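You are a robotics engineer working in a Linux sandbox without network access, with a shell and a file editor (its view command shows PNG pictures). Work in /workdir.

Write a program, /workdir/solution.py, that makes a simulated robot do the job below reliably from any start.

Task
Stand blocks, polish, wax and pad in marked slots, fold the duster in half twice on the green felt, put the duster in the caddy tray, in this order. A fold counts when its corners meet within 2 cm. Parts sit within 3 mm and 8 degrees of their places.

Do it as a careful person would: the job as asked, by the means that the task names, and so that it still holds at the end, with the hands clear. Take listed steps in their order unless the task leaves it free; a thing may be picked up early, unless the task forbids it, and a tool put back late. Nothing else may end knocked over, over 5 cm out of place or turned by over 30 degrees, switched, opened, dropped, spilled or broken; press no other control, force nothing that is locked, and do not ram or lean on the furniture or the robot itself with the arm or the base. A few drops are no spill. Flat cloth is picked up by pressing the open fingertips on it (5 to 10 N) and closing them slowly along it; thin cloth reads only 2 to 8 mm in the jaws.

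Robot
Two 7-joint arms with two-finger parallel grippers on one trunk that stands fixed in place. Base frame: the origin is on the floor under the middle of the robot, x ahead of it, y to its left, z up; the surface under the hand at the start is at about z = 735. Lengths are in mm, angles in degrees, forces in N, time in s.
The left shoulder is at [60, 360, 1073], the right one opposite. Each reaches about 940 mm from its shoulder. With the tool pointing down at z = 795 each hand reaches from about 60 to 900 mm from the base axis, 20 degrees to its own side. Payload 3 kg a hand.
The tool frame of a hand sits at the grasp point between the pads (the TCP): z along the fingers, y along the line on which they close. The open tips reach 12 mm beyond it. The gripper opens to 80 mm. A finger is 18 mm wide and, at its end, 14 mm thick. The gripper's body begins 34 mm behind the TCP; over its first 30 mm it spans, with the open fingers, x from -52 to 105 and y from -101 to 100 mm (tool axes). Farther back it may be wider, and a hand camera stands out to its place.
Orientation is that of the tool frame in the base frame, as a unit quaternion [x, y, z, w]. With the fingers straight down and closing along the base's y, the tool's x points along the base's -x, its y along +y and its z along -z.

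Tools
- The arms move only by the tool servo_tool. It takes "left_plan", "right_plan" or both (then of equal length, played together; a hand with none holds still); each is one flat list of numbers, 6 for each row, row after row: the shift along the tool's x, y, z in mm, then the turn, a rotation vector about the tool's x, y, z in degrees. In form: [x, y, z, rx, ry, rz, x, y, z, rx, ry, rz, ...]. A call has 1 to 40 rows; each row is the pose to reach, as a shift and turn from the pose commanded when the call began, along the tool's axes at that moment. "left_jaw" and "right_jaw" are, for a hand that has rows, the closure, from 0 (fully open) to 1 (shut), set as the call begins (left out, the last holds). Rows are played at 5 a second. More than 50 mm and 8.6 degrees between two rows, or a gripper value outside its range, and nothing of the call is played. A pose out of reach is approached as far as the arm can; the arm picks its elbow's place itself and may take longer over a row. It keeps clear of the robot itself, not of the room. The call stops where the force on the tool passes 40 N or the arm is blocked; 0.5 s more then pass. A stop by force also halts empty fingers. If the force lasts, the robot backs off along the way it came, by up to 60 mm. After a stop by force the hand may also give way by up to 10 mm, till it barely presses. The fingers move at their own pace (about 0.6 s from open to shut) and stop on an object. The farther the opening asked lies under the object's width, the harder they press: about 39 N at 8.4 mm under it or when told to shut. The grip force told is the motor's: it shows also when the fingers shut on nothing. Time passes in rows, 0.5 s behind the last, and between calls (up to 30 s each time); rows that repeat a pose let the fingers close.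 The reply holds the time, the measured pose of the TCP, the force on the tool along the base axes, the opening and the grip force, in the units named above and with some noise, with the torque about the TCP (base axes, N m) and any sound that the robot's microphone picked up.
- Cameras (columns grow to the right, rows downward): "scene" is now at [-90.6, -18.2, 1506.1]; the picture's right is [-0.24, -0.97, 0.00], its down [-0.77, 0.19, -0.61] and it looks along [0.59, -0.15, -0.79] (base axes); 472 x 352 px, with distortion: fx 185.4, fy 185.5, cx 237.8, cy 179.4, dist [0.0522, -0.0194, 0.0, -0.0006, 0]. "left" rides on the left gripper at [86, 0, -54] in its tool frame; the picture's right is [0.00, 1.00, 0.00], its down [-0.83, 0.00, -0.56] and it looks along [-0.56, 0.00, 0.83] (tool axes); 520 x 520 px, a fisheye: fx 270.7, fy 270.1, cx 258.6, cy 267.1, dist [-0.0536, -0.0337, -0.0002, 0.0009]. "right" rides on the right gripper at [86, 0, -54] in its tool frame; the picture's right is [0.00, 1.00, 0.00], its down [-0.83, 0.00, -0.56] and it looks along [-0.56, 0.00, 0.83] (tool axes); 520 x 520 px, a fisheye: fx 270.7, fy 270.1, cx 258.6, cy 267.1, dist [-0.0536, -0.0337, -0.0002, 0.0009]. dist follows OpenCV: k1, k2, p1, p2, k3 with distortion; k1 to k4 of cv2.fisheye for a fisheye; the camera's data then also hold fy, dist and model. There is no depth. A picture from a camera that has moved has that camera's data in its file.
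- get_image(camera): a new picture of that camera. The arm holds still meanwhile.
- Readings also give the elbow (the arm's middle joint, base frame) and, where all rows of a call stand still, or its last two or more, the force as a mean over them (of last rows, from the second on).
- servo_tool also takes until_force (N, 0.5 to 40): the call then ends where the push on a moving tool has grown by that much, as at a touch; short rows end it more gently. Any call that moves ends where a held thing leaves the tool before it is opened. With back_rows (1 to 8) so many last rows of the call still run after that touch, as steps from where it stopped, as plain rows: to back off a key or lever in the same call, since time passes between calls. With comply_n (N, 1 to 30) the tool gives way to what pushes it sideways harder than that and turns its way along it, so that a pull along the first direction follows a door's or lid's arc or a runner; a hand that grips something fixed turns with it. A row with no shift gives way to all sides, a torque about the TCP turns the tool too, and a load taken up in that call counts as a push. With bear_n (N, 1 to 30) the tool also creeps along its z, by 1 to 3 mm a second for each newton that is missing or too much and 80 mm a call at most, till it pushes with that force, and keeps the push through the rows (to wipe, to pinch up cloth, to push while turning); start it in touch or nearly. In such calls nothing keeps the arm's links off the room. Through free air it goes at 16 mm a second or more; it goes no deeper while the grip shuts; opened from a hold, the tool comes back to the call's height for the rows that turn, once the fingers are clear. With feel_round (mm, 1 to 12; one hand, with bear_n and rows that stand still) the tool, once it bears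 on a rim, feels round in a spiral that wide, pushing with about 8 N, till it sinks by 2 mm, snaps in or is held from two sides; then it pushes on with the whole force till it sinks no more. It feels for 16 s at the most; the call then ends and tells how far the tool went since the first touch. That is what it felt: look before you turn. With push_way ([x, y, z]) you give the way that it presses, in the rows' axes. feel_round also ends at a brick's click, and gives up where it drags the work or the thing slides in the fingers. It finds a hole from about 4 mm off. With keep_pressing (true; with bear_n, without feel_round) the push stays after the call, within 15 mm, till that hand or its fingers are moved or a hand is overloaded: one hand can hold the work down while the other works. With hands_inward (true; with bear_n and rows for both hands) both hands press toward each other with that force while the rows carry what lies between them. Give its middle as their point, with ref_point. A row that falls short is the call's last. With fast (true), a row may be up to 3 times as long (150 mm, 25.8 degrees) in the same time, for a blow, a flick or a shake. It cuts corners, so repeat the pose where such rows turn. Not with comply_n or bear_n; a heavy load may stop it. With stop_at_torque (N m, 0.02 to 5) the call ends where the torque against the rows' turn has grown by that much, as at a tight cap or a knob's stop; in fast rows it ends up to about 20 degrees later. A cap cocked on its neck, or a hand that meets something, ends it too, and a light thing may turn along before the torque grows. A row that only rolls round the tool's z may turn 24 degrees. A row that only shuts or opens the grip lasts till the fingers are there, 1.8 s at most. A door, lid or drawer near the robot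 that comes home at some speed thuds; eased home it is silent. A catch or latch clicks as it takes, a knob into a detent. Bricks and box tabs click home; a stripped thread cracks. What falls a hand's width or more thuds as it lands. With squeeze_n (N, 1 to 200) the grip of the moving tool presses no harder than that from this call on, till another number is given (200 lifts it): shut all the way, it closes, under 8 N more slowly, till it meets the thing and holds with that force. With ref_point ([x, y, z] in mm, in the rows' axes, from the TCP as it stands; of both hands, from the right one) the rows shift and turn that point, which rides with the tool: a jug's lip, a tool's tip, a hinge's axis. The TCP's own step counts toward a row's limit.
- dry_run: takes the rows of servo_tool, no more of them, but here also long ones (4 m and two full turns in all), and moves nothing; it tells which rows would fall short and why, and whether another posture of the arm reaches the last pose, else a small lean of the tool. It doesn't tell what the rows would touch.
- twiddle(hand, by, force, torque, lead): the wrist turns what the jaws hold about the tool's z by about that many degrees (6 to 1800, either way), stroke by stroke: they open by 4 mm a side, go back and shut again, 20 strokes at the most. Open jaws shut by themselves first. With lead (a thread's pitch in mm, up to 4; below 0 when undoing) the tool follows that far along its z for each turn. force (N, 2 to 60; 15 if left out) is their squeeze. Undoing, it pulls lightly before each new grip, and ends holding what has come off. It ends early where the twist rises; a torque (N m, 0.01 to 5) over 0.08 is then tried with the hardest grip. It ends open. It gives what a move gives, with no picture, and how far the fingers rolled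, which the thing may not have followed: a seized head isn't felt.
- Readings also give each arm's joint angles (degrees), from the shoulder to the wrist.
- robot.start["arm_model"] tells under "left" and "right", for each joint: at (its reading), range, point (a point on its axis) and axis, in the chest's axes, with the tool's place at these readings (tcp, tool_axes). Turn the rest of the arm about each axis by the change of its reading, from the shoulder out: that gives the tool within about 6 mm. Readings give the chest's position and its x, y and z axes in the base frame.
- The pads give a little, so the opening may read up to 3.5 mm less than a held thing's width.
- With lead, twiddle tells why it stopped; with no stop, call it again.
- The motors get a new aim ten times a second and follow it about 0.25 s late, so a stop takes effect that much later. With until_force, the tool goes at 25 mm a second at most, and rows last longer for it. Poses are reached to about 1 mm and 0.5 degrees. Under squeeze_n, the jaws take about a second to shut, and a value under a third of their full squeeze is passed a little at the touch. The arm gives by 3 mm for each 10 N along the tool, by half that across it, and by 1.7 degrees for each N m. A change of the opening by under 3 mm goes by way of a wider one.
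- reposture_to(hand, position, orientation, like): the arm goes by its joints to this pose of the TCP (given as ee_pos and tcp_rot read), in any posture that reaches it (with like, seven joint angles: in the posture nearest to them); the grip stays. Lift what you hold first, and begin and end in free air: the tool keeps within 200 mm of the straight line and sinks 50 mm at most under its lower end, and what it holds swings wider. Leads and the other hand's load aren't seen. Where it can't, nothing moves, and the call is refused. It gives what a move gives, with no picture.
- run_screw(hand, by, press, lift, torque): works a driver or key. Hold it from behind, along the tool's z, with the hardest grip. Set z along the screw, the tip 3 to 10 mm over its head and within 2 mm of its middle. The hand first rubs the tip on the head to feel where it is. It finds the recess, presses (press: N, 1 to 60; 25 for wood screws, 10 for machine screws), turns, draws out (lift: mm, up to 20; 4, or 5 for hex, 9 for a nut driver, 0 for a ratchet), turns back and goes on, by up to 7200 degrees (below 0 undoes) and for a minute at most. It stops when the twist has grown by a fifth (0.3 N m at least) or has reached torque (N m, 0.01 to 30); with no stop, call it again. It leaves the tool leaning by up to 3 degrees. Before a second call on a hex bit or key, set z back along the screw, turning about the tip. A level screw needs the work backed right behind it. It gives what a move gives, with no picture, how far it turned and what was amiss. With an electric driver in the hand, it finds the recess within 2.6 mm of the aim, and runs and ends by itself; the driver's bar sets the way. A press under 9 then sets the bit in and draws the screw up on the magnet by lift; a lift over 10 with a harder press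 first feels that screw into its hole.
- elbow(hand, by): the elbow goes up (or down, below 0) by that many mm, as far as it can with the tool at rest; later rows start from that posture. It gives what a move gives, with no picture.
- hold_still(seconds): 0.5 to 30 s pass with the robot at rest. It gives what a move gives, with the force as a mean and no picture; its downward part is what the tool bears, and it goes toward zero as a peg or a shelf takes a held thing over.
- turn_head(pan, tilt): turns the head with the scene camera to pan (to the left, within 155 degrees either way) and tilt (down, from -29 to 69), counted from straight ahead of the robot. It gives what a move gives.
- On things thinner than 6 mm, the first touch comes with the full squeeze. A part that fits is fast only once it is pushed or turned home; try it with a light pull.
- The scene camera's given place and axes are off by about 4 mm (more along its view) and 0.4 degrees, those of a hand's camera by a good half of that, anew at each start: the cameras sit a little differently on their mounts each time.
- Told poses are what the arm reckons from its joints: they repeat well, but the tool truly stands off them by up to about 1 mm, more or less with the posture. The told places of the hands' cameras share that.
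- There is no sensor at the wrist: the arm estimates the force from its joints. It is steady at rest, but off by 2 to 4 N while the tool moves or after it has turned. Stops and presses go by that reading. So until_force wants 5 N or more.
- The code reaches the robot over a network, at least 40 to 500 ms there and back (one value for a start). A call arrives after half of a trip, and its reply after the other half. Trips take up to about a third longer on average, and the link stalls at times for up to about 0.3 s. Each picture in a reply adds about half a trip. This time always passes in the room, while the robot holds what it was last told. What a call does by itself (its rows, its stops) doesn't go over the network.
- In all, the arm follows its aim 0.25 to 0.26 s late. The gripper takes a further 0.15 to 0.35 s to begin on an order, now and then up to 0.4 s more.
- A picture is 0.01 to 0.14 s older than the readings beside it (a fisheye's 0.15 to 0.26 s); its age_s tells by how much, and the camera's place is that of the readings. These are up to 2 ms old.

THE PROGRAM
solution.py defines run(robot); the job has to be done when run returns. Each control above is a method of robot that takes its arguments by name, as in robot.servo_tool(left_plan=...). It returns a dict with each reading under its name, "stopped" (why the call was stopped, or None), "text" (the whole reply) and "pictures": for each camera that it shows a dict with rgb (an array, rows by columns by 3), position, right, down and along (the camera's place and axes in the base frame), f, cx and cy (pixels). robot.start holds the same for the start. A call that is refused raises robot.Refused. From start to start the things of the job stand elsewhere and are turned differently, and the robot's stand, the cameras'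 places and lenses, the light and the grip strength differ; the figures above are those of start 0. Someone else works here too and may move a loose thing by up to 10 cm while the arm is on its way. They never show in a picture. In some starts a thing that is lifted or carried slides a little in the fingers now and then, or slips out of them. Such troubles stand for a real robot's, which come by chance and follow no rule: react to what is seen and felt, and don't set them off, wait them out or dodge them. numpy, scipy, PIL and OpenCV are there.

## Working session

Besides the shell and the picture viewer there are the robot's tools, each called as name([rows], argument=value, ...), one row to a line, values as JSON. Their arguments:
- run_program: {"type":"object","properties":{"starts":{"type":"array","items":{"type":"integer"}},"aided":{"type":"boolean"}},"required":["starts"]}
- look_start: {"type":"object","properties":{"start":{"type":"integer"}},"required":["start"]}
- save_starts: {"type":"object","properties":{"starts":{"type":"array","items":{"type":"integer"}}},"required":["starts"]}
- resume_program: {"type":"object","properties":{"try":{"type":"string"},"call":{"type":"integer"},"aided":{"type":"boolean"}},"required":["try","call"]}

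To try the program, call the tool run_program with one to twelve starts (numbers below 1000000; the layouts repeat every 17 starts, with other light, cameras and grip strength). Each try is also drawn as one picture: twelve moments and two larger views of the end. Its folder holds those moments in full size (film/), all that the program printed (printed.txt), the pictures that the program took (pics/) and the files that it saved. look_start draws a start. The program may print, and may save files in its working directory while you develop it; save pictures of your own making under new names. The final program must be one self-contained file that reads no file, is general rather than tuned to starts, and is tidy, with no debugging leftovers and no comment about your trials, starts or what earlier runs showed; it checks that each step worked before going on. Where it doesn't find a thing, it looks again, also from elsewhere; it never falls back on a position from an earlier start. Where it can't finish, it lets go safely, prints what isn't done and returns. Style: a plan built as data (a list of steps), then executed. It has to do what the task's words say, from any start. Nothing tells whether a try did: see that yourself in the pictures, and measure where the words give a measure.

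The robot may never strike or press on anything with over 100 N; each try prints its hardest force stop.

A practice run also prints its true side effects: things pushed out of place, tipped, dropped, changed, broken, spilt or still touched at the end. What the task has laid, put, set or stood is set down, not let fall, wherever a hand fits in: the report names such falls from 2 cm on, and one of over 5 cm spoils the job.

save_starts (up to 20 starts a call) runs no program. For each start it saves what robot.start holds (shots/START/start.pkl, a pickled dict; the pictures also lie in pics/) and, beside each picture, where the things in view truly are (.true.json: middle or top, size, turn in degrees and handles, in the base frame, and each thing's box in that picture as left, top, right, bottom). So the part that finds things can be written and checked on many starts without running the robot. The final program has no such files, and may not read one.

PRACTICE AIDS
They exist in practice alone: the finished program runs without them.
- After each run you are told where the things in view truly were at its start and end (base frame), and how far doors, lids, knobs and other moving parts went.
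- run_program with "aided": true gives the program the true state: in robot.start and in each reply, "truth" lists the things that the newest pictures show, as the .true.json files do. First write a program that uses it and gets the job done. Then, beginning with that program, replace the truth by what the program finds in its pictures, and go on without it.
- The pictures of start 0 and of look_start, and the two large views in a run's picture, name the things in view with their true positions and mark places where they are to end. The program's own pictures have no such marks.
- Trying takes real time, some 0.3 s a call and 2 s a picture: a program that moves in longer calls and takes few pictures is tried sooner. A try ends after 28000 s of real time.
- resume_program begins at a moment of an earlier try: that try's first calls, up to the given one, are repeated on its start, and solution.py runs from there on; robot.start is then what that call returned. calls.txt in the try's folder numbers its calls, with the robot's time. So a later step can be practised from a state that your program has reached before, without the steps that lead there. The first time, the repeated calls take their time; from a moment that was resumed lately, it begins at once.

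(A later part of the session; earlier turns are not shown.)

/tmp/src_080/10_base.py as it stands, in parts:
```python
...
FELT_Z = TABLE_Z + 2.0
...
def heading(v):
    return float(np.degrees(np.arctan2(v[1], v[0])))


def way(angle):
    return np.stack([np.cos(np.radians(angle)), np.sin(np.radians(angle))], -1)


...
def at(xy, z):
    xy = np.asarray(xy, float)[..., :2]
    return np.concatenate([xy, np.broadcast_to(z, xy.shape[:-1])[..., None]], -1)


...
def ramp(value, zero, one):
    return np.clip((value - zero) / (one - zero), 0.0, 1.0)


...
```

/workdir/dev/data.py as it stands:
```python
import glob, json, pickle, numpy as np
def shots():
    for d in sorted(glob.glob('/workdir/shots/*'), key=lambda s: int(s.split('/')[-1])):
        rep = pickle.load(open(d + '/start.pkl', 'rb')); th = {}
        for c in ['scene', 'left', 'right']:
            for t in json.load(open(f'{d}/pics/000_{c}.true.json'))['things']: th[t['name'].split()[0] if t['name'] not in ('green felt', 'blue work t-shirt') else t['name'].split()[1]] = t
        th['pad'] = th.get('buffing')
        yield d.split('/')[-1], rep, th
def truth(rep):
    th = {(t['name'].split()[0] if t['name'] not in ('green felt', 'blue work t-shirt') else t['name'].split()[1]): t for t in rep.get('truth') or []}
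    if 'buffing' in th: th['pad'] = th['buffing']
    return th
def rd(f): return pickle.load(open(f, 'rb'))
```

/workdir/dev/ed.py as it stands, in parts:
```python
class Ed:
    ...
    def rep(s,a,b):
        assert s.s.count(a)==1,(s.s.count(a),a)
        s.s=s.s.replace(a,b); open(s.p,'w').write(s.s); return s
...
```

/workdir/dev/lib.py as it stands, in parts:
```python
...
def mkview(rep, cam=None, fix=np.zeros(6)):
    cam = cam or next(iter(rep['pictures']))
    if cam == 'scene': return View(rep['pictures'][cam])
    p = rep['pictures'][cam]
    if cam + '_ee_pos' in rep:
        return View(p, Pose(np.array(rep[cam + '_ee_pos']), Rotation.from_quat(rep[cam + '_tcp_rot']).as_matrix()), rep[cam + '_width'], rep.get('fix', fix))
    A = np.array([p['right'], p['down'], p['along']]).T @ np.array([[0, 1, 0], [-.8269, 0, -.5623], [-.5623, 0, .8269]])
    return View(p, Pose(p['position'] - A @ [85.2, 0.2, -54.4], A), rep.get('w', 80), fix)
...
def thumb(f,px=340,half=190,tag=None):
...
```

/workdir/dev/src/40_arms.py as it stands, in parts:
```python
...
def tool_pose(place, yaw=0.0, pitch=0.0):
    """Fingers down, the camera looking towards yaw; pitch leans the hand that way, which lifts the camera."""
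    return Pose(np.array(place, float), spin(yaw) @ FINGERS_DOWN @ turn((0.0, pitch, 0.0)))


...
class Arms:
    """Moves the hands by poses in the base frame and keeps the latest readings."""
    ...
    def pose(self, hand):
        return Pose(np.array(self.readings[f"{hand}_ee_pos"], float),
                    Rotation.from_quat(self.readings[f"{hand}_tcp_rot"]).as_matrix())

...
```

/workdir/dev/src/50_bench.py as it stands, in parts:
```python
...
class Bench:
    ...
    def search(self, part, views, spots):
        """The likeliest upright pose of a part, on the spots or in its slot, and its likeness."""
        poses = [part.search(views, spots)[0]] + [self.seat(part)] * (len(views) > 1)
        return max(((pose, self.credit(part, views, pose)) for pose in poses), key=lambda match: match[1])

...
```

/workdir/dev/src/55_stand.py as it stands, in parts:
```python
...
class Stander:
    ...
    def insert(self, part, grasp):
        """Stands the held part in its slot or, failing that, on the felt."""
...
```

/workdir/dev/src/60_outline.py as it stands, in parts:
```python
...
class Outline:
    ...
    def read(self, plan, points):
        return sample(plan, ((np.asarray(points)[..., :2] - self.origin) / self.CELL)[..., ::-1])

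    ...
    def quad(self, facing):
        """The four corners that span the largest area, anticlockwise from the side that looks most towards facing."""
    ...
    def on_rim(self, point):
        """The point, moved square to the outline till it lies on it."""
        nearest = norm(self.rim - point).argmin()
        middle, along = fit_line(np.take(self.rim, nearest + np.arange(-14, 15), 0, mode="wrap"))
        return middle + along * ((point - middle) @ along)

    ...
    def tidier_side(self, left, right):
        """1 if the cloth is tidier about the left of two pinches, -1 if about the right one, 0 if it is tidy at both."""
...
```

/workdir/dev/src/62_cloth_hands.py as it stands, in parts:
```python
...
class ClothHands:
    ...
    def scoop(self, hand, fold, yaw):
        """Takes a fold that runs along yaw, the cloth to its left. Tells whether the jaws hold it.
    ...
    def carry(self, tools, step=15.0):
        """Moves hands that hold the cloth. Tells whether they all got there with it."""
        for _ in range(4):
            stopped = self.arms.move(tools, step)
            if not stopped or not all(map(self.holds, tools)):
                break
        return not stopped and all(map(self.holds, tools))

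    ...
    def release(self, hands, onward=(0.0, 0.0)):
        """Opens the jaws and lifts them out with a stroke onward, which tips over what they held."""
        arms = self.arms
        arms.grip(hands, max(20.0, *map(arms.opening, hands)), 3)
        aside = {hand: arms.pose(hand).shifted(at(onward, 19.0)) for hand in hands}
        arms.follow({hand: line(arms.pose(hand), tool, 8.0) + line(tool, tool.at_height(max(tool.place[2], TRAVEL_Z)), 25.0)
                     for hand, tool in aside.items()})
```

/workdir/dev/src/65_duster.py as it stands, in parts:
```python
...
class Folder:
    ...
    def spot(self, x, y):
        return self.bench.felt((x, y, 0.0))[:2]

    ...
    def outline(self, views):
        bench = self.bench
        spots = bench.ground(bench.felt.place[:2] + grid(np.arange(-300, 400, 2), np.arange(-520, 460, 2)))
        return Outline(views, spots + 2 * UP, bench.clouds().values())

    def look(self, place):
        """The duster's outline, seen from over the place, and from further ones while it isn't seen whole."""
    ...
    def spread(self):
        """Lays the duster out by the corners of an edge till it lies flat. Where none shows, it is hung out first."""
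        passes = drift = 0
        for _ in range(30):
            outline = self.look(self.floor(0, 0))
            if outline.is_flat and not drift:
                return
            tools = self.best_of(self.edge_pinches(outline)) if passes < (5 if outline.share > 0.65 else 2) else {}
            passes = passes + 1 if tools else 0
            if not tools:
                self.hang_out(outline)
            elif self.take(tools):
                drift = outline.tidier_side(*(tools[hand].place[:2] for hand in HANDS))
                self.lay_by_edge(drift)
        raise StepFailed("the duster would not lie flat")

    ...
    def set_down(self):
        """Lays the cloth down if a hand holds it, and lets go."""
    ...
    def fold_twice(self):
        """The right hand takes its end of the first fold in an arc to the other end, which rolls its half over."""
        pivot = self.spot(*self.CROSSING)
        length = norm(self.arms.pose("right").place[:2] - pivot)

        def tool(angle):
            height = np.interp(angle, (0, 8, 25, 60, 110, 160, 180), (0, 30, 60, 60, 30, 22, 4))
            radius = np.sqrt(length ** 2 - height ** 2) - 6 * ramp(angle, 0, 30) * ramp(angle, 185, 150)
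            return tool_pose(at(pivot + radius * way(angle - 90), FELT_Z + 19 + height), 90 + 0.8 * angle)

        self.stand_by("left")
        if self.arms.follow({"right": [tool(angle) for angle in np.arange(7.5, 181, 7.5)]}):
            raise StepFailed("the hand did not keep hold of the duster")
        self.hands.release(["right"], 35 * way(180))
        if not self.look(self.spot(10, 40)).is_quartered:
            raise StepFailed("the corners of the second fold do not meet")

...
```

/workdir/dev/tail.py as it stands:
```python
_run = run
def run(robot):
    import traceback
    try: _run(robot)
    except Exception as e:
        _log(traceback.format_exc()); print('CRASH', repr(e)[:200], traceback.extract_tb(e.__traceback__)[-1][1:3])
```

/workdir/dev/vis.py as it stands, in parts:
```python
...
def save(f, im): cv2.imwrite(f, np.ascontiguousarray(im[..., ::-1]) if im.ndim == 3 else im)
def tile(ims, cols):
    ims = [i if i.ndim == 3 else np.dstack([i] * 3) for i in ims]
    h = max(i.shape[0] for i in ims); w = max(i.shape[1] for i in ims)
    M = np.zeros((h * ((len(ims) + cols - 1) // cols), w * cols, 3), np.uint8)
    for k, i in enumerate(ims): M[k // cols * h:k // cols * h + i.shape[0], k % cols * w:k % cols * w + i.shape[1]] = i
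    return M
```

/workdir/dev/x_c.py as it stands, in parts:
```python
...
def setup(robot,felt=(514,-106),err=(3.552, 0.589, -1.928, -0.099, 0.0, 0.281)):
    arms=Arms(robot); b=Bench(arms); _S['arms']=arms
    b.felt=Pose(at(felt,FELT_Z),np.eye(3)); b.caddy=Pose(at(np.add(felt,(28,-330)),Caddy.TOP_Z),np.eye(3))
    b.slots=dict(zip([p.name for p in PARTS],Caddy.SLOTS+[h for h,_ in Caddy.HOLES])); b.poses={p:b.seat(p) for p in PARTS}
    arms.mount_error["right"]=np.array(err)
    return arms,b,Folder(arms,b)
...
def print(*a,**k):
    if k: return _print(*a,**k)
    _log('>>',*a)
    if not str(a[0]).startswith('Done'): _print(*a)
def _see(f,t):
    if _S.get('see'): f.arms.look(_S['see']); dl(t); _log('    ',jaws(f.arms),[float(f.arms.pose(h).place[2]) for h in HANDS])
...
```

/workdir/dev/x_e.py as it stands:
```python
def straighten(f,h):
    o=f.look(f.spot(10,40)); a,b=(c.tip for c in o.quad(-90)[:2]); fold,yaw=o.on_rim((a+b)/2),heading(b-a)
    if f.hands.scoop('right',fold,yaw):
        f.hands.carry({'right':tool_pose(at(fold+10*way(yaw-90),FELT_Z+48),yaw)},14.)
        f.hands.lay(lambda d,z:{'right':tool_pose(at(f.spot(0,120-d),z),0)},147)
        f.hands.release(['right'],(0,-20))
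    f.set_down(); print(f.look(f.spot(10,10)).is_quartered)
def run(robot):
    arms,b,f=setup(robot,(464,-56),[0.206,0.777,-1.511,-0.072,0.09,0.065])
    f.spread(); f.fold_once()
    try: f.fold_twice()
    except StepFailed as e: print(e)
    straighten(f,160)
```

```bash
cd /workdir/dev && cat fs.py && cat sm.py && cat mk.sh && cat dbg.py && python3 fs.py 080 082 | tail -80
```

```text
import glob,re,sys
from lib import *
for d in sorted(sum((glob.glob('/workdir/runs/%s_*'%r) for r in sys.argv[1:]),[])):
    L=open(d+'/log.txt').read().split('\n'); look=None
    for i,l in enumerate(L):
        if '] look ' in l: look=int(l[1:].split()[0])
        if '] shut' in l and l.count('array')==2: P=np.array([eval(x) for x in re.findall(r'array\((\[[^\]]*\])\)',l)])[:,:2]
        if '] tauten' in l:
            gap=float(l.split('tauten')[1].split()[0]); nx=next((x for x in L[i:] if '] look ' in x),None)
            if not nx: continue
            C=np.array(eval(re.search(r'\[\[.*\]\]',nx)[0]),float)[:,:2]; felt=np.array(eval(re.search(r"'ERR', (\[.*?\])",'\n'.join(L))[1]))
            end,t=((155,25),0) if gap>215 else ((118,112),32)
            dev=[norm(C-(felt+end+s*(gap/2+26)*way(t+90)-240*way(t))).min() for s in (1,-1)]
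            o,_,_=outl(glob.glob(d+'/p%03d_*'%look)[0]); u=unit(P[1]-P[0])
            cs=min(o.near_sides(),key=lambda c:norm(c[0].tip-P[0])+norm(c[1].tip-P[1]),default=None)
            if not cs: continue
            ins=[abs((c.tip-p)@u) for c,p in zip(cs,P)]; cr=o.read(o.creases,o.points); a=(o.points-P.mean(0))@u
            side=norm(cs[0].tip-cs[1].tip)
            s=o.tidier_side(*P); print('L' if dev[0]>dev[1]+12 else 'R' if dev[1]>dev[0]+12 else 'clean' if max(dev)<25 else 'both',s)
#!/usr/bin/env python3
"""sm.py RUN: short summary of each start"""
import sys,glob,re
for d in sorted(glob.glob('/workdir/runs/%s_*'%sys.argv[1]),key=lambda d:int(d.split('start')[1])):
    L=open(d+'/log.txt').read().split('\n'); out=[]; last=''; sides=''; cloth=False
    for l in L:
        m=re.match(r'\[(\d+) (\d+)s w(\d+)\] (.*)',l)
        if not m: continue
        n,t,w,x=m.groups()
        if x.startswith('look'): cloth=True; last=' '.join(re.findall(r'\d\d:(\d+)',x))
        if 'sides' in x: sides=re.sub(r'[. ]+',' ',x.split('sides')[1].split(']')[0].strip(' ['))
        if x.startswith('shut'): out.append('j'+'/'.join(re.findall(r'\(([\d.]+), [\d.]+\)',x)))
        if x.startswith('tauten'): out.append('t%d'%float(x.split()[1]))
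        if x.startswith('lay False'): out.append('LAYFAIL')
        if 'stop:' in x and 'touch' not in x:
            out.append(('slip' if 'LEFT' in x else 'meet' if 'would meet' in x else 'reach' if 'out of reach' in x else 'FORCE' if 'force' in x else 'stop')+'@'+n)
        if x.startswith('>> Done'):
            k=x.split()
            if 'fold' in x or 'tray' in x: out.append('%s@%s<%s|%s>'%('F2' if 'again' in x else 'F1' if 'fold' in x else 'TRAY',n,last,sides))
            elif 'pad' in x: out.append('PARTS@%s(%ss)'%(n,t))
            elif 'spread' in x: out.append('FLAT@'+n)
        elif x.startswith('>>'): out.append('!@%s %s<%s|%s>'%(n,x[3:].split(':')[-1][:50],last,sides))
        if 'Traceback' in x: out.append('CRASH@'+n)
    print(d.split('/')[-1],'%ss w%s:'%(t,w),' '.join(out))
#!/bin/bash
# mk.sh [extra files]: builds ../solution.py from src/ plus development extras
cd /workdir/dev; python3 - "$@" <<'PY'
import glob, sys
s = '\n\n\n'.join(open(f).read().strip('\n') for f in sorted(glob.glob('src/*.py')) + sys.argv[1:] + (['tail.py'] if sys.argv[1:] else [])) + '\n'
compile(s, 'solution.py', 'exec'); open('../solution.py', 'w').write(s); print(s.count('\n'), 'lines')
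PY
date

# ---- development only
import pickle as _pk, time as _tm, sys as _sys
np.set_printoptions(suppress=True, precision=1, linewidth=200)
_T0 = _tm.time(); _S = dict(n=0, calls=0, truth={}, arms=None)
def _log(*a):
    print('[%d %.0fs w%.0f]' % (_S['calls'], _S['arms'].readings['time'] if _S['arms'] else 0, _tm.time() - _T0), *a, file=_LOG); _LOG.flush()
_LOG = open('log.txt', 'w')
def _note(rep):
    _S['calls'] += 1
    for t in rep.get('truth') or []: _S['truth'][t['name']] = t
def _look(self, camera):
    rep = self.robot.get_image(camera=camera); _note(rep); _S['arms'] = self
    who = _sys._getframe(1).f_code.co_name
    d = {k: v for k, v in self.readings.items() if k not in ('pictures', 'arm_model', 'text')}; d.update(rep)
    if camera in HANDS: d['fix'] = self.mount_error[camera]
    _pk.dump(d, open('p%03d_%s_%s.pkl' % (_S['calls'], camera, who.strip('<>')), 'wb'))
    return self.view(camera, rep)
Arms.look = _look
def _servo(self, **order):
    rep = self.robot.servo_tool(**order); _note(rep); _S['arms'] = self
    self.readings.update(rep)
    extra = [l for l in rep['text'].split('\n') if any(w in l for w in ('sound', 'heard', 'short', 'felt', 'slid')) and not l.startswith('stopped')]
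    if rep['stopped'] or extra:
        hs = [h for h in HANDS if h + '_plan' in order]
        _log('   stop:', (rep['stopped'] or '').split('; the commanded')[0].replace('the force on the tool changed by as much as was asked', 'touch').replace('the held thing left the tool','LEFT').replace('stopped in ','').replace('the force on the tool passed its limit at','force').replace(' (the readings are from after the stop)',''), [e[:200] for e in extra], *['%s %.1f/%.0fN' % (self.pose(h).place.round(), self.opening(h), self.readings[h+'_grip_force']) for h in hs], *([np.round(self.readings[h+'_joint angles']).astype(int) for h in HANDS] if 'as was asked' not in (rep['stopped'] or '') else []))
    return rep['stopped']
Arms.servo = _servo
def _fmt(v):
    if isinstance(v, Part): return v.name
    if isinstance(v, Pose): return 'P(%s %s)' % (v.place, turn_vector(v.axes))
    if isinstance(v, Grasp): i = v.hold.inverse; return 'G(%s w%.0f %s foot %s up %s)' % (v.hand, v.width, v.final, i.place, np.degrees(i.axes[:2, 2]))
    if isinstance(v, View): return 'V'
    if isinstance(v, (tuple, list)): return '(' + ', '.join(map(_fmt, v[:8])) + ')'
    if isinstance(v, dict): return '{' + ', '.join('%s: %s' % (_fmt(a), _fmt(b)) for a, b in v.items()) + '}'
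    if isinstance(v, np.ndarray): return str(v).replace('\n', '') if v.size < 14 else 'arr'
    if isinstance(v, float): return '%.2f' % v
    return str(v)[:200]
def _tr(part):
    t = next((t for n, t in _S['truth'].items() if part.name.split()[0] in n.split() and 'foot_top_z' in t), None)
    return t and 'TRUE %s yaw %s tilt %s' % (t['centre'], t['yaw'], t['tilt'])
def _trace(cls, name, after=None):
    f = getattr(cls, name)
    def g(self, *a, **k):
        r = f(self, *a, **k)
        if name in ('unwind', 'can_reach'): _S['calls'] += 1
        try: _log(name, _fmt(a), '->', _fmt(r), after(self, *a) if after else '')
        except Exception as e: _log(name, 'tracer', repr(e))
        return r
    setattr(cls, name, g)
_pp = lambda s, p, *a: '%s %s' % (_fmt(s.poses.get(p)), _tr(p))
_trace(Arms, 'unwind', lambda s, h, *a: s.readings[h + '_joint angles'])
_trace(Bench, 'measure_caddy', lambda s: _fmt((s.felt, s.caddy, s.arms.mount_error['right'])))
for _n in ('search', 'hunt'): _trace(Bench, _n, lambda s, p, *a: _tr(p))
_trace(Stander, 'nudge', lambda s, p: _tr(p))
for _n in ('recheck', 'check_seated', 'tell_ends'): _trace(Bench, _n, _pp)
_trace(Bench, 'survey')
_trace(Arms, 'can_reach')
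_trace(Bench, 'track_caddy', lambda s, *a: _fmt(s.caddy))
for _n in ('pick', 'measure_hold', 'try_slot', 'set_aside', 'carry'): _trace(Stander, _n, lambda s, p, *a: _tr(p))

clean 1.0
both 0
clean 0
both 0
R 1.0
both 1.0
clean -1.0
both 0
L 0
R 1.0
L -1.0
R -1.0
R 0
clean 1.0
R 1.0
R 1.0
R -1.0
L 1.0
R 1.0
both -1.0
clean 1.0
L -1.0
L 1.0
L -1.0
L 1.0
clean -1.0
clean -1.0
R 0
clean 1.0
R 1.0
L -1.0
clean -1.0
L -1.0
L -1.0
L -1.0
L 0
clean -1.0
R 1.0
R 1.0
both 1.0
R 1.0
L -1.0
L -1.0
L -1.0
both -1.0
both -1.0
L -1.0
R -1.0
R 1.0
R 1.0
R 1.0
L -1.0
L -1.0
R 1.0
L -1.0
L -1.0
R 1.0
L 1.0
clean 1.0
R 1.0
L -1.0
R 1.0
L -1.0
both 1.0
R 0
clean 1.0
R 1.0
L -1.0
L -1.0
L 1.0
clean -1.0
clean 0
both 1.0
R 1.0
clean 1.0
R 1.0
clean 1.0
R 1.0
L -1.0
clean -1.0
```

```bash
cd /workdir/dev && python3 - <<'E'
from ed import Ed
e=Ed('src/65_duster.py')
e.rep("drift = outline.tidier_side(*","drift = 0 if outline.is_flat else outline.tidier_side(*")
E
cat ed.py; grep -n "drift = " src/65_duster.py; ./mk.sh dbg.py x_c.py x_e.py
```

```text
class Ed:
    def __init__(s,p): s.p='/workdir/dev/'+p; s.s=open(s.p).read()
    def rep(s,a,b):
        assert s.s.count(a)==1,(s.s.count(a),a)
        s.s=s.s.replace(a,b); open(s.p,'w').write(s.s); return s
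    def cut(s,a,b,new):
        i=s.s.index(a); j=s.s.index(b,i) if b else len(s.s)
        s.s=s.s[:i]+new+s.s[j:]; open(s.p,'w').write(s.s); return s
50:        passes = drift = 0
60:                drift = 0 if outline.is_flat else outline.tidier_side(*(tools[hand].place[:2] for hand in HANDS))
2327 lines
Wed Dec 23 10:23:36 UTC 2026
```

resume_program(try="089_start45", call=338, aided=true)

```text
start 45: the program ran to its end; ended at 826 s after 73 calls; force stops 0; side effects: none; picture: runs/090_start45/film.png
truly, at the start (base frame, mm): purple sanding block middle [378.0, 11.0, 767.0], turned 9.0 degrees; red sanding block middle [509.0, 240.0, 765.0], turned -142.0 degrees; orange sanding block middle [416.0, 279.0, 765.0], turned 173.0 degrees; green sanding block middle [484.0, 55.0, 767.0], turned 94.0 degrees; blue sanding block middle [489.0, 173.0, 765.0], turned -102.0 degrees; polish bottle middle [570.0, 246.0, 782.0], turned -79.0 degrees; wax tin middle [401.0, 190.0, 762.0], turned 154.0 degrees; buffing pad middle [311.0, 203.0, 773.0], turned -74.0 degrees; duster middle [684.0, 224.0, 752.0], its own corners [[620.0, 305.0, 736.0], [704.0, 322.0, 746.0], [693.0, 132.0, 736.0], [584.0, 206.0, 736.0]], 26% lying open; green felt top [464.0, -56.0, 737.0], turned 90.0 degrees; caddy tray top [576.0, -386.0, 741.0], turned -90.0 degrees; finishing caddy middle [492.0, -386.0, 752.0], turned -90.0 degrees
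truly, at the end (base frame, mm): purple sanding block middle [341.0, -292.0, 773.0], turned -90.0 degrees; red sanding block middle [342.0, -339.0, 773.0], turned 90.0 degrees; orange sanding block middle [342.0, -386.0, 773.0], turned 90.0 degrees; green sanding block middle [341.0, -433.0, 773.0], turned 90.0 degrees; blue sanding block middle [342.0, -480.0, 773.0], turned 91.0 degrees; polish bottle middle [420.0, -309.0, 790.0], turned -78.0 degrees; wax tin middle [421.0, -386.0, 770.0], turned 133.0 degrees; buffing pad middle [421.0, -464.0, 781.0], turned -74.0 degrees; duster middle [461.0, -44.0, 741.0], its own corners [[534.0, -4.0, 754.0], [522.0, 23.0, 741.0], [505.0, 56.0, 738.0], [490.0, 54.0, 741.0]], 29% lying open; green felt top [464.0, -56.0, 737.0], turned 90.0 degrees; caddy tray top [576.0, -386.0, 741.0], turned -90.0 degrees; finishing caddy middle [492.0, -386.0, 752.0], turned -90.0 degrees
truly, parts that move: door lever turns from 0 (shut) to 40 (open) degrees: -0 at the start, -0 to -0 on the way, -0 at the end
False
```

```bash
cd /workdir/dev && cut -c1-260 ../runs/090_start45/log.txt; ls ../runs/090_start45/*.pkl; cat pics.py show.sh
```

```text
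[2 680s w74] look 0.77 open 0.77 top 758.0 [[640,37,757],[621,263,737],[418,236,736],[453,-53,743]] 01:227 02:298 12:204 03:208 13:357 23:291
[2 680s w74]    (451,-57)a88/1.0 (674,19)a109/0.3 (662,270)a78/1.0 (418,231)a101/0.9 sides [290. 235. 251. 247.] [(array([418, 231]), array([451, -57]))] 
[4 686s w81] reach True [array([ 0. , -0.7,  0.2]), array([-0.2,  0.3,  1.3])]
[11 700s w117] shut True ([(1.9, 31.8), (1.9, 32.2)], [array([454., 207., 750.]), array([477., -26., 753.])])
[13 706s w138] hang_up True span 233
[14 708s w142]    stop: row 5 (left hand): touch [] [ 358.  123. 1047.] 1.9/32N [ 360. -119. 1048.] 1.9/32N
[15 709s w144] tauten 237.40 [(1.9, 32.3), (1.9, 31.7)]
[18 719s w173] lay True [(1.9, 31.6), (1.9, 31.5)]
[25 732s w194] look 0.90 open 0.89 top 750.0 [[438,-131,747],[438,157,736],[676,150,749],[673,-139,748]] 01:288 02:368 12:238 03:235 13:378 23:289
[25 732s w194]    (437,-138)a89/1.0 (699,-145)a83/1.0 (702,153)a89/1.0 (438,155)a93/1.0 sides [294. 262. 299. 264.] [(array([438, 155]), array([ 437, -138]))] FLAT
[27 734s w197] look 0.90 open 0.89 top 750.0 [[438,-131,747],[438,157,736],[676,150,749],[673,-139,748]] 01:288 02:368 12:238 03:235 13:378 23:289
[27 734s w197]    (436,-138)a89/1.0 (699,-146)a84/1.0 (703,153)a89/1.0 (438,155)a93/1.0 sides [294. 262. 299. 265.] [(array([438, 155]), array([ 436, -138]))] FLAT
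[29 740s w204] reach True [array([ 0.8, -0.7,  0. ]), array([-1. , -0.5,  1.9])]
[36 754s w243] shut True ([(1.9, 32.1), (1.9, 32.2)], [array([587., 146., 750.]), array([ 585., -132.,  754.])])
[41 766s w281] lay True [(1.9, 31.9), (1.9, 32.4)]
[45 773s w308] look 0.49 open 0.5 top 755.0 [[512,-182,741],[517,108,739],[522,105,738],[520,-186,738]] 01:290 02:287 12:5 03:9 13:294 23:291
[45 773s w308]    (388,-168)a142/0.0 (407,-188)a137/0.0 (515,-185)a86/0.8 (520,105)a93/1.0 (375,107)a89/1.0 sides [277. 129. 292. 145.] [(array([375, 107]), array([ 388, -168])), (array([375, 107]), array([ 407, -188]))] 
[51 792s w353] unwind (right, None) -> None [-3.1, -22.6, 3.1, 149.4, 1.4, 53.2, -0.9]
[53 794s w356] look 0.26 open 0.26 top 756.0 [[507,106,740],[517,108,739],[518,109,740],[500,115,743]] 01:10 02:11 12:1 03:11 13:18 23:19
[53 794s w356]    (370,-38)a89/1.0 (524,-32)a88/1.0 (517,110)a100/1.0 (370,109)a93/1.0 sides [148. 154. 143. 147.] [] 
[55 796s w358] look 0.26 open 0.26 top 756.0 [[507,106,740],[517,108,739],[518,109,740],[500,115,743]] 01:10 02:11 12:1 03:11 13:18 23:19
[55 796s w358]    (371,-38)a90/1.0 (525,-32)a88/1.0 (518,111)a96/1.0 (370,109)a93/1.0 sides [148. 154. 145. 148.] [] 
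[65 809s w386] shut True ([(11.2, 24.9)], [array([447., -20., 769.])])
[69 820s w423] lay True [(80.0, 0.1), (7.7, 13.6)]
[73 826s w433] look 0.28 open 0.29 top 766.0 [[534,-4,754],[522,23,741],[505,56,738],[490,54,741]] 01:32 02:68 12:37 03:73 13:44 23:15
[73 826s w433]    (401,-122)a107/0.8 (538,-128)a90/1.0 (538,-5)a150/0.0 (504,52)a106/0.6 (376,19)a97/1.0 sides [144. 137. 185. 132.] [] 
[73 826s w433] >> False
../runs/090_start45/p002_right_view_from.pkl
../runs/090_start45/p025_right_view_from.pkl
../runs/090_start45/p027_right_view_from.pkl
../runs/090_start45/p045_left_view_from.pkl
../runs/090_start45/p053_right_view_from.pkl
../runs/090_start45/p055_right_view_from.pkl
../runs/090_start45/p073_right_view_from.pkl
#!/usr/bin/env python3
"""pics.py RUN px cols half start:call ..."""
import sys,glob; sys.path.insert(0,'/workdir/dev')
from lib import *
run,px,n,half=sys.argv[1],*map(int,sys.argv[2:5]); ims=[]
for a in sys.argv[5:]:
    s,ks=a.split(':')
    for k in ks.split(','): ims.append(thumb(glob.glob('/workdir/runs/%s_start%s/p%03d_*'%(run,s,int(k)))[0],px,half,s+':'+k))
save('/tmp/m.png',tile(ims,n))
#!/bin/bash
# show.sh RUN [px] [cols]: log + montage
cd /workdir/runs/$1*; date +%T; cut -c1-220 log.txt | grep -v "touch \[\]\|reach True\|force 40\|)a[0-9]" | sed -E 's/ [0-9]+s w[0-9]+\]/]/; s/array//g'
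python3 - "${2:-340}" "${3:-4}" "${HALF:-190}" p*.pkl <<'P'
import sys; sys.path.insert(0,'/workdir/dev')
from lib import *
px,cols,half=map(int,sys.argv[1:4]); save('/tmp/m.png',tile([thumb(f,px,half) for f in sys.argv[4:]],cols))
P
tail -1 calls.txt
```

```bash
cd /workdir/dev && ./pics.py 090 340 5 200 45:2,25,45,53,73
```

```text
(no output)
```

View /tmp/m.png

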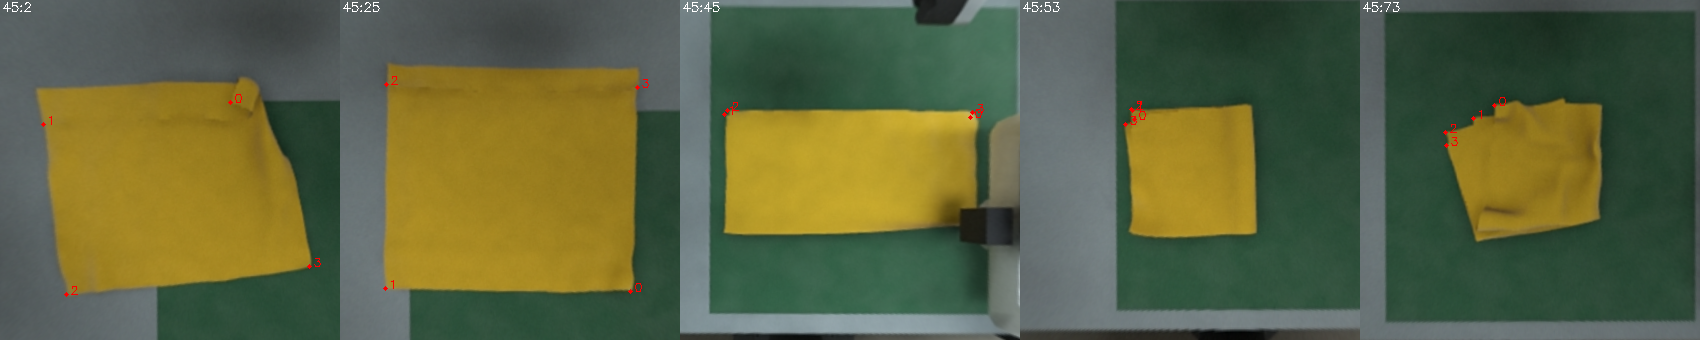

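```bash
cd /workdir/dev; cat > f4.py <<'E'
import glob,re,sys,numpy as np
for d in sorted(sum((glob.glob('/workdir/runs/%s_*'%r) for r in sys.argv[1:]),[])):
    L=open(d+'/log.txt').read().split('\n'); prev=None
    for i,l in enumerate(L):
        m=re.search(r'\] look ([\d.]+).*?(\[\[.*\]\])',l)
        if not m: continue
        s=float(m[1]); C=np.array(eval(m[2])); 
        if prev and .46<prev[0]<.52 and s<.34 and np.ptp(prev[1][:,0])<25 and np.ptp(C[:,1])<70:
            P=prev[1]; o=np.argsort(P[:,1]); R=sorted(o[:2],key=lambda k:P[k,2]); Lf=sorted(o[2:],key=lambda k:P[k,2]); b=C[Lf[0]]
            print(d[-11:],l.split()[0],'before: Ltop',(P[Lf[1]]-P[Lf[0]])[:2],'Rbot',(P[R[0]]-P[Lf[0]])[:2],'Rtop',(P[R[1]]-P[Lf[0]])[:2],'| after: moved',(b-P[Lf[0]])[:2],'Ltop',(C[Lf[1]]-b)[:2],'inner',C[R[1]]-b,'outer',C[R[0]]-b)
        prev=(s,C)
E
python3 f4.py 071 080 082 090; tail -75 ../runs/090_start45/calls.txt | cut -c1-100 | sed -n '42,60p'
```

```text
082_start52 [502 before: Ltop [-14 -12] Rbot [  -1 -300] Rtop [  -5 -296] | after: moved [-11   8] Ltop [-20   5] inner [-9 -5 15] outer [-12  11  13]
082_start53 [313 before: Ltop [2 4] Rbot [  -3 -295] Rtop [  -1 -289] | after: moved [1 0] Ltop [-2  5] inner [-15   9   2] outer [-11  10  10]
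082_start59 [413 before: Ltop [3 9] Rbot [   3 -283] Rtop [  -1 -287] | after: moved [-1  2] Ltop [-22  26] inner [-10  -1   0] outer [ -9 -13   0]
082_start60 [422 before: Ltop [10  2] Rbot [   8 -291] Rtop [  10 -290] | after: moved [0 0] Ltop [3 7] inner [-13   6   1] outer [-5  8  0]
082_start61 [535 before: Ltop [1 5] Rbot [  -1 -288] Rtop [  -7 -297] | after: moved [-2 -1] Ltop [-11  15] inner [-12  13  -3] outer [-18  11  -3]
082_start62 [344 before: Ltop [1 1] Rbot [  -8 -293] Rtop [  -5 -286] | after: moved [ 0 -1] Ltop [-2  2] inner [-13 -42   0] outer [-13 -34   6]
082_start63 [346 before: Ltop [-8  6] Rbot [   1 -293] Rtop [  -1 -288] | after: moved [-17  16] Ltop [  9 -10] inner [-10  -4   4] outer [-1  7  1]
090_start45 [53 before: Ltop [-5  3] Rbot [  -2 -291] Rtop [ -10 -287] | after: moved [-4  4] Ltop [-1 -1] inner [-11  -3   0] outer [-18   6   3]
378 762.4 s servo_tool
379 765.6 s servo_tool
380 767.3 s servo_tool
381 769.7 s servo_tool
382 773.1 s servo_tool
383 773.3 s get_image
384 775.9 s servo_tool
385 781.4 s servo_tool
386 783.0 s servo_tool
387 785.5 s servo_tool
388 787.1 s servo_tool
389 791.8 s reposture_to
390 794.4 s servo_tool
391 794.5 s get_image
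392 795.7 s servo_tool
393 795.9 s get_image
394 797.7 s servo_tool
395 799.3 s servo_tool
396 800.8 s servo_tool
```

```bash
cd /workdir/dev && python3 - <<'E'
import glob
from lib import *
fs=[glob.glob('/workdir/runs/%s/p%03d_*'%a)[0] for a in (('090_start45',53),('082_start53',313),('082_start60',422),('082_start61',535),('082_start63',346),('082_start52',502),('082_start59',413),('082_start62',344))]
save('/tmp/m.png',tile([thumb(f,400,105,f.split('/')[3]) for f in fs],4))
E
```

```text
(no output)
```

View /tmp/m.png

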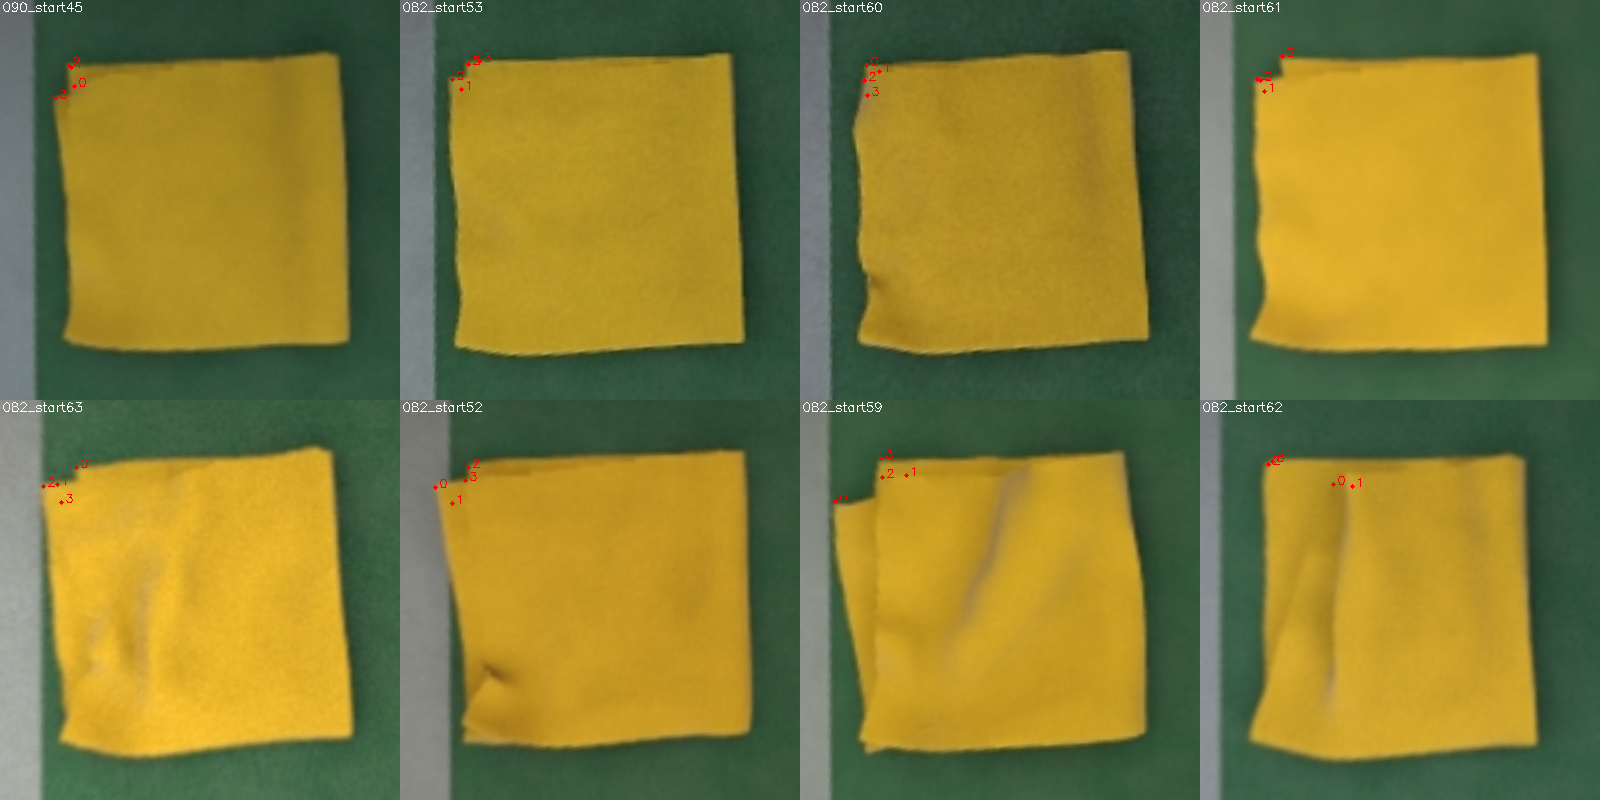

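```bash
cd /workdir/dev && python3 - <<'E'
from ed import Ed
e=Ed('src/65_duster.py')
e.rep("(0, 8, 25, 60, 110, 160, 180), (0, 30","(0, 8, 25, 60, 110, 155, 175), (0, 30")
e.rep("ramp(angle, 185, 150)","ramp(angle, 185, 145)")
e.rep("np.arange(7.5, 181, 7.5)","np.arange(7, 176, 7)")
E
cat > x_e.py <<'E'
def straighten(f,h):
    o=f.look(f.spot(10,40)); a,b=(c.tip for c in o.quad(-90)[:2]); fold,yaw=o.on_rim((a+b)/2),heading(b-a)
    if f.hands.scoop('right',fold,yaw):
        for d,z in ((10,48),(40,h),(80,h),(115,21)):
            f.hands.carry({'right':tool_pose(at(fold+d*way(yaw-90),FELT_Z+z),yaw)},14.)
        f.hands.release(['right'],(0,-20))
    f.set_down(); print(f.look(f.spot(10,-40)).is_quartered)
def run(robot):
    arms,b,f=setup(robot,(464,-56),[0.206,0.777,-1.511,-0.072,0.09,0.065])
    try: f.fold_twice()
    except StepFailed as e: print(e)
    straighten(f,60)
E
./mk.sh dbg.py x_c.py x_e.py
```

```text
2326 lines
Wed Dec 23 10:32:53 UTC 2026
```

resume_program(try="090_start45", call=383, aided=true)

```text
start 45: the program ran to its end; ended at 821 s after 26 calls; force stops 0; side effects: none; picture: runs/091_start45/film.png
truly, at the start (base frame, mm): purple sanding block middle [378.0, 11.0, 767.0], turned 9.0 degrees; red sanding block middle [509.0, 240.0, 765.0], turned -142.0 degrees; orange sanding block middle [416.0, 279.0, 765.0], turned 173.0 degrees; green sanding block middle [484.0, 55.0, 767.0], turned 94.0 degrees; blue sanding block middle [489.0, 173.0, 765.0], turned -102.0 degrees; polish bottle middle [570.0, 246.0, 782.0], turned -79.0 degrees; wax tin middle [401.0, 190.0, 762.0], turned 154.0 degrees; buffing pad middle [311.0, 203.0, 773.0], turned -74.0 degrees; duster middle [684.0, 224.0, 752.0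], its own corners [[620.0, 305.0, 736.0], [704.0, 322.0, 746.0], [693.0, 132.0, 736.0], [584.0, 206.0, 736.0]], 26% lying open; green felt top [464.0, -56.0, 737.0], turned 90.0 degrees; caddy tray top [576.0, -386.0, 741.0], turned -90.0 degrees; finishing caddy middle [492.0, -386.0, 752.0], turned -90.0 degrees
truly, at the end (base frame, mm): purple sanding block middle [341.0, -292.0, 773.0], turned -90.0 degrees; red sanding block middle [342.0, -339.0, 773.0], turned 90.0 degrees; orange sanding block middle [342.0, -386.0, 773.0], turned 90.0 degrees; green sanding block middle [341.0, -433.0, 773.0], turned 90.0 degrees; blue sanding block middle [342.0, -480.0, 773.0], turned 91.0 degrees; polish bottle middle [420.0, -309.0, 790.0], turned -78.0 degrees; wax tin middle [421.0, -386.0, 770.0], turned 133.0 degrees; buffing pad middle [421.0, -464.0, 781.0], turned -74.0 degrees; duster middle [452.0, 32.0, 740.0], its own corners [[526.0, 80.0, 739.0], [517.0, 108.0, 738.0], [519.0, 108.0, 738.0], [520.0, 91.0, 745.0]], 28% lying open; green felt top [464.0, -56.0, 737.0], turned 90.0 degrees; caddy tray top [576.0, -386.0, 741.0], turned -90.0 degrees; finishing caddy middle [492.0, -386.0, 752.0], turned -90.0 degrees
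truly, parts that move: door lever turns from 0 (shut) to 40 (open) degrees: -0 at the start, -0 to -0 on the way, -0 at the end
True
```

```bash
cd /workdir/dev && HALF=115 ./show.sh 091 400 3
```

```text
10:40:11
[6] unwind (right, None) -> None [-3.2, -22.5, 3.1, 149.3, 1.5, 53.2, -1.1]
[8] look 0.26 open 0.27 top 756.0 [[521,92,742],[517,109,738],[519,108,738],[517,99,746]] 01:17 02:16 12:2 03:9 13:12 23:12
[10] look 0.26 open 0.27 top 756.0 [[521,92,742],[517,109,738],[519,108,738],[517,99,746]] 01:17 02:16 12:2 03:9 13:12 23:12
[20] shut False ([(0.0, 25.0)], [([449., -22., 769.])])
[24] unwind (right, None) -> None [-2.9, -22.5, 2.9, 149.4, 1.3, 53.2, -1.1]
[26] look 0.27 open 0.28 top 755.0 [[526,80,739],[517,108,738],[519,108,738],[520,91,745]] 01:29 02:28 12:2 03:13 13:18 23:18
[26] >> True
409 821.3 s get_image
```

View /tmp/m.png

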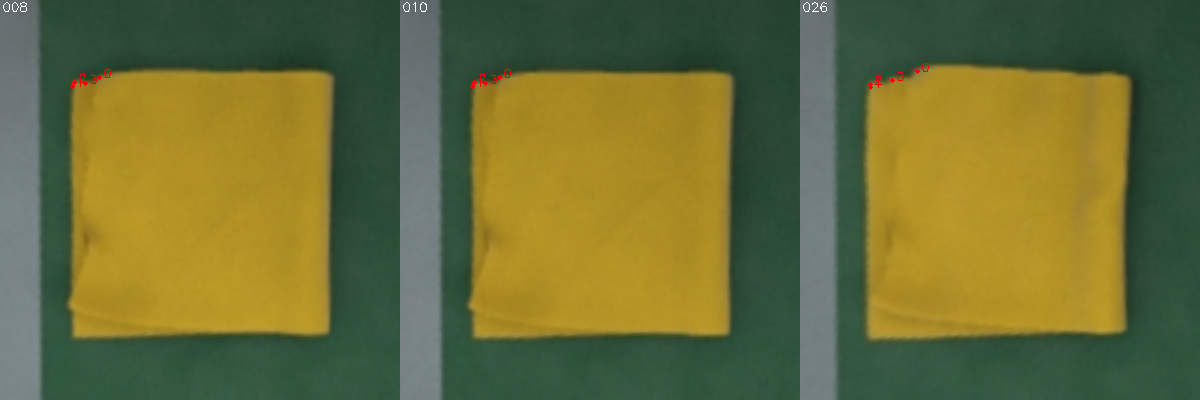

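```bash
cd /workdir/dev && grep ")a" ../runs/091_start45/log.txt | cut -c1-200; python3 - <<'E'
from ed import Ed
e=Ed('src/65_duster.py')
e.rep("(0, 8, 25, 60, 110, 155, 175), (0, 30","(0, 8, 25, 60, 110, 158, 178), (0, 30")
e.rep("np.arange(7, 176, 7)","np.linspace(0, 178, 25)[1:]")
E
cat > x_e.py <<'E'
def run(robot):
    arms,b,f=setup(robot,(464,-56),[0.206,0.777,-1.511,-0.072,0.09,0.065])
    o=f.look(f.spot(10,40)); a,b=(c.tip for c in o.quad(-90)[:2]); fold,yaw=o.on_rim((a+b)/2),heading(b-a)
    s0=Arms.servo
    def s(self,**k):
        r=s0(self,**k)
        if self.pose('right').place[2]<790: _S['see']='right'; _see(f,'st')
        return r
    Arms.servo=s
    f.hands.scoop('right',fold,yaw)
E
cat jaws.py; ./mk.sh dbg.py x_c.py x_e.py
```

```text
[8 794s w311]    (372,-39)a87/1.0 (525,-41)a86/1.0 (518,109)a100/1.0 (370,109)a86/1.0 sides [149. 153. 150. 148.] [] 
[10 796s w313]    (372,-39)a86/1.0 (525,-41)a86/1.0 (517,108)a100/1.0 (370,109)a86/1.0 sides [149. 153. 150. 147.] [] 
[26 821s w369]    (374,-39)a87/1.0 (524,-42)a90/1.0 (516,108)a108/0.8 (371,109)a88/1.0 sides [149. 149. 152. 145.] [] 
import sys; sys.path.insert(0,'/workdir/dev')
from lib import *
out,cols,*fs=sys.argv[1:]; ims=[]
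for f in fs:
    im=mkview(rd(f)).rgb[280:420,190:330].copy(); cv2.putText(im,f.split('/')[-1][1:6],(2,10),0,.4,(255,0,0)); ims.append(im)
save(out,tile(ims,int(cols)))
2324 lines
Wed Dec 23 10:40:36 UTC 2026
```

resume_program(try="091_start45", call=391, aided=true)

```text
start 45: the program ran to its end; ended at 812 s after 22 calls; force stops 0; side effects: none; picture: runs/092_start45/film.png
truly, at the start (base frame, mm): purple sanding block middle [378.0, 11.0, 767.0], turned 9.0 degrees; red sanding block middle [509.0, 240.0, 765.0], turned -142.0 degrees; orange sanding block middle [416.0, 279.0, 765.0], turned 173.0 degrees; green sanding block middle [484.0, 55.0, 767.0], turned 94.0 degrees; blue sanding block middle [489.0, 173.0, 765.0], turned -102.0 degrees; polish bottle middle [570.0, 246.0, 782.0], turned -79.0 degrees; wax tin middle [401.0, 190.0, 762.0], turned 154.0 degrees; buffing pad middle [311.0, 203.0, 773.0], turned -74.0 degrees; duster middle [684.0, 224.0, 752.0], its own corners [[620.0, 305.0, 736.0], [704.0, 322.0, 746.0], [693.0, 132.0, 736.0], [584.0, 206.0, 736.0]], 26% lying open; green felt top [464.0, -56.0, 737.0], turned 90.0 degrees; caddy tray top [576.0, -386.0, 741.0], turned -90.0 degrees; finishing caddy middle [492.0, -386.0, 752.0], turned -90.0 degrees
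truly, at the end (base frame, mm): purple sanding block middle [341.0, -292.0, 773.0], turned -90.0 degrees; red sanding block middle [342.0, -339.0, 773.0], turned 90.0 degrees; orange sanding block middle [342.0, -386.0, 773.0], turned 90.0 degrees; green sanding block middle [341.0, -433.0, 773.0], turned 90.0 degrees; blue sanding block middle [342.0, -480.0, 773.0], turned 91.0 degrees; polish bottle middle [420.0, -309.0, 790.0], turned -78.0 degrees; wax tin middle [421.0, -386.0, 770.0], turned 133.0 degrees; buffing pad middle [421.0, -464.0, 781.0], turned -74.0 degrees; duster middle [451.0, 36.0, 740.0], its own corners [[520.0, 92.0, 742.0], [516.0, 109.0, 738.0], [519.0, 108.0, 738.0], [517.0, 99.0, 746.0]], 27% lying open; green felt top [464.0, -56.0, 737.0], turned 90.0 degrees; caddy tray top [576.0, -386.0, 741.0], turned -90.0 degrees; finishing caddy middle [492.0, -386.0, 752.0], turned -90.0 degrees
```

```bash
cd /workdir/dev && grep -v "^\[[0-9 sw]*\]     " ../runs/092_start45/log.txt | cut -c1-150; cat > jw.py <<'E'
import sys,glob; sys.path.insert(0,'/workdir/dev')
from lib import *
ims=[]
for f in sorted(glob.glob('/workdir/runs/%s_*/p*_see.pkl'%sys.argv[1])):
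    im=cv2.resize(mkview(rd(f)).rgb[250:410,170:350],None,fx=2.2,fy=2.2,interpolation=cv2.INTER_CUBIC); cv2.putText(im,f.split('/')[-1][1:6],(2,12),0,.5,(255,0,0)); ims.append(im)
save('/tmp/m.png',tile(ims,4))
E
python3 jw.py 092
```

```text
[2 796s w66] look 0.26 open 0.27 top 756.0 [[521,92,742],[517,109,738],[519,108,738],[517,99,746]] 01:17 02:16 12:2 03:9 13:12 23:12
[2 796s w66]    (371,-39)a86/1.0 (524,-40)a86/1.0 (517,108)a100/1.0 (370,109)a87/1.0 sides [149. 153. 150. 148.] [] 
[5 800s w69] st open 0.27 top 756.0 [[521,92,742],[517,109,738],[519,108,738],[517,99,746]] 01:17 02:16 12:2 03:9 13:12 23:12
[7 801s w72] st open 0.27 top 756.0 [[521,92,742],[517,109,738],[519,108,738],[517,99,746]] 01:17 02:16 12:2 03:9 13:12 23:12
[9 802s w76] st open 0.27 top 756.0 [[521,92,742],[517,109,738],[519,108,738],[517,99,746]] 01:17 02:16 12:2 03:9 13:12 23:12
[11 804s w84] st open 0.27 top 756.0 [[521,92,742],[517,109,738],[519,108,738],[517,99,746]] 01:17 02:16 12:2 03:9 13:12 23:12
[13 806s w90] st open 0.27 top 756.0 [[521,92,742],[516,109,738],[519,108,738],[517,99,746]] 01:18 02:16 12:3 03:9 13:12 23:12
[15 808s w97] st open 0.27 top 756.0 [[520,92,742],[516,109,738],[519,108,738],[517,99,746]] 01:17 02:16 12:3 03:8 13:12 23:12
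[17 809s w102] st open 0.27 top 756.0 [[520,92,742],[516,109,738],[519,108,738],[517,99,746]] 01:17 02:16 12:3 03:8 13:12 23:12
[19 810s w106] st open 0.27 top 756.0 [[520,92,742],[516,109,738],[519,108,738],[517,99,746]] 01:17 02:16 12:3 03:8 13:12 23:12
[21 812s w111] st open 0.27 top 756.0 [[520,92,742],[516,109,738],[519,108,738],[517,99,746]] 01:17 02:16 12:3 03:8 13:12 23:12
[21 812s w111] shut False ([(0.0, 25.4)], [array([448., -21., 770.])])
[22 812s w112] after shut open 0.27 top 756.0 [[520,92,742],[516,109,738],[519,108,738],[517,99,746]] 01:17 02:16 12:3 03:8 13:12 23:12
```

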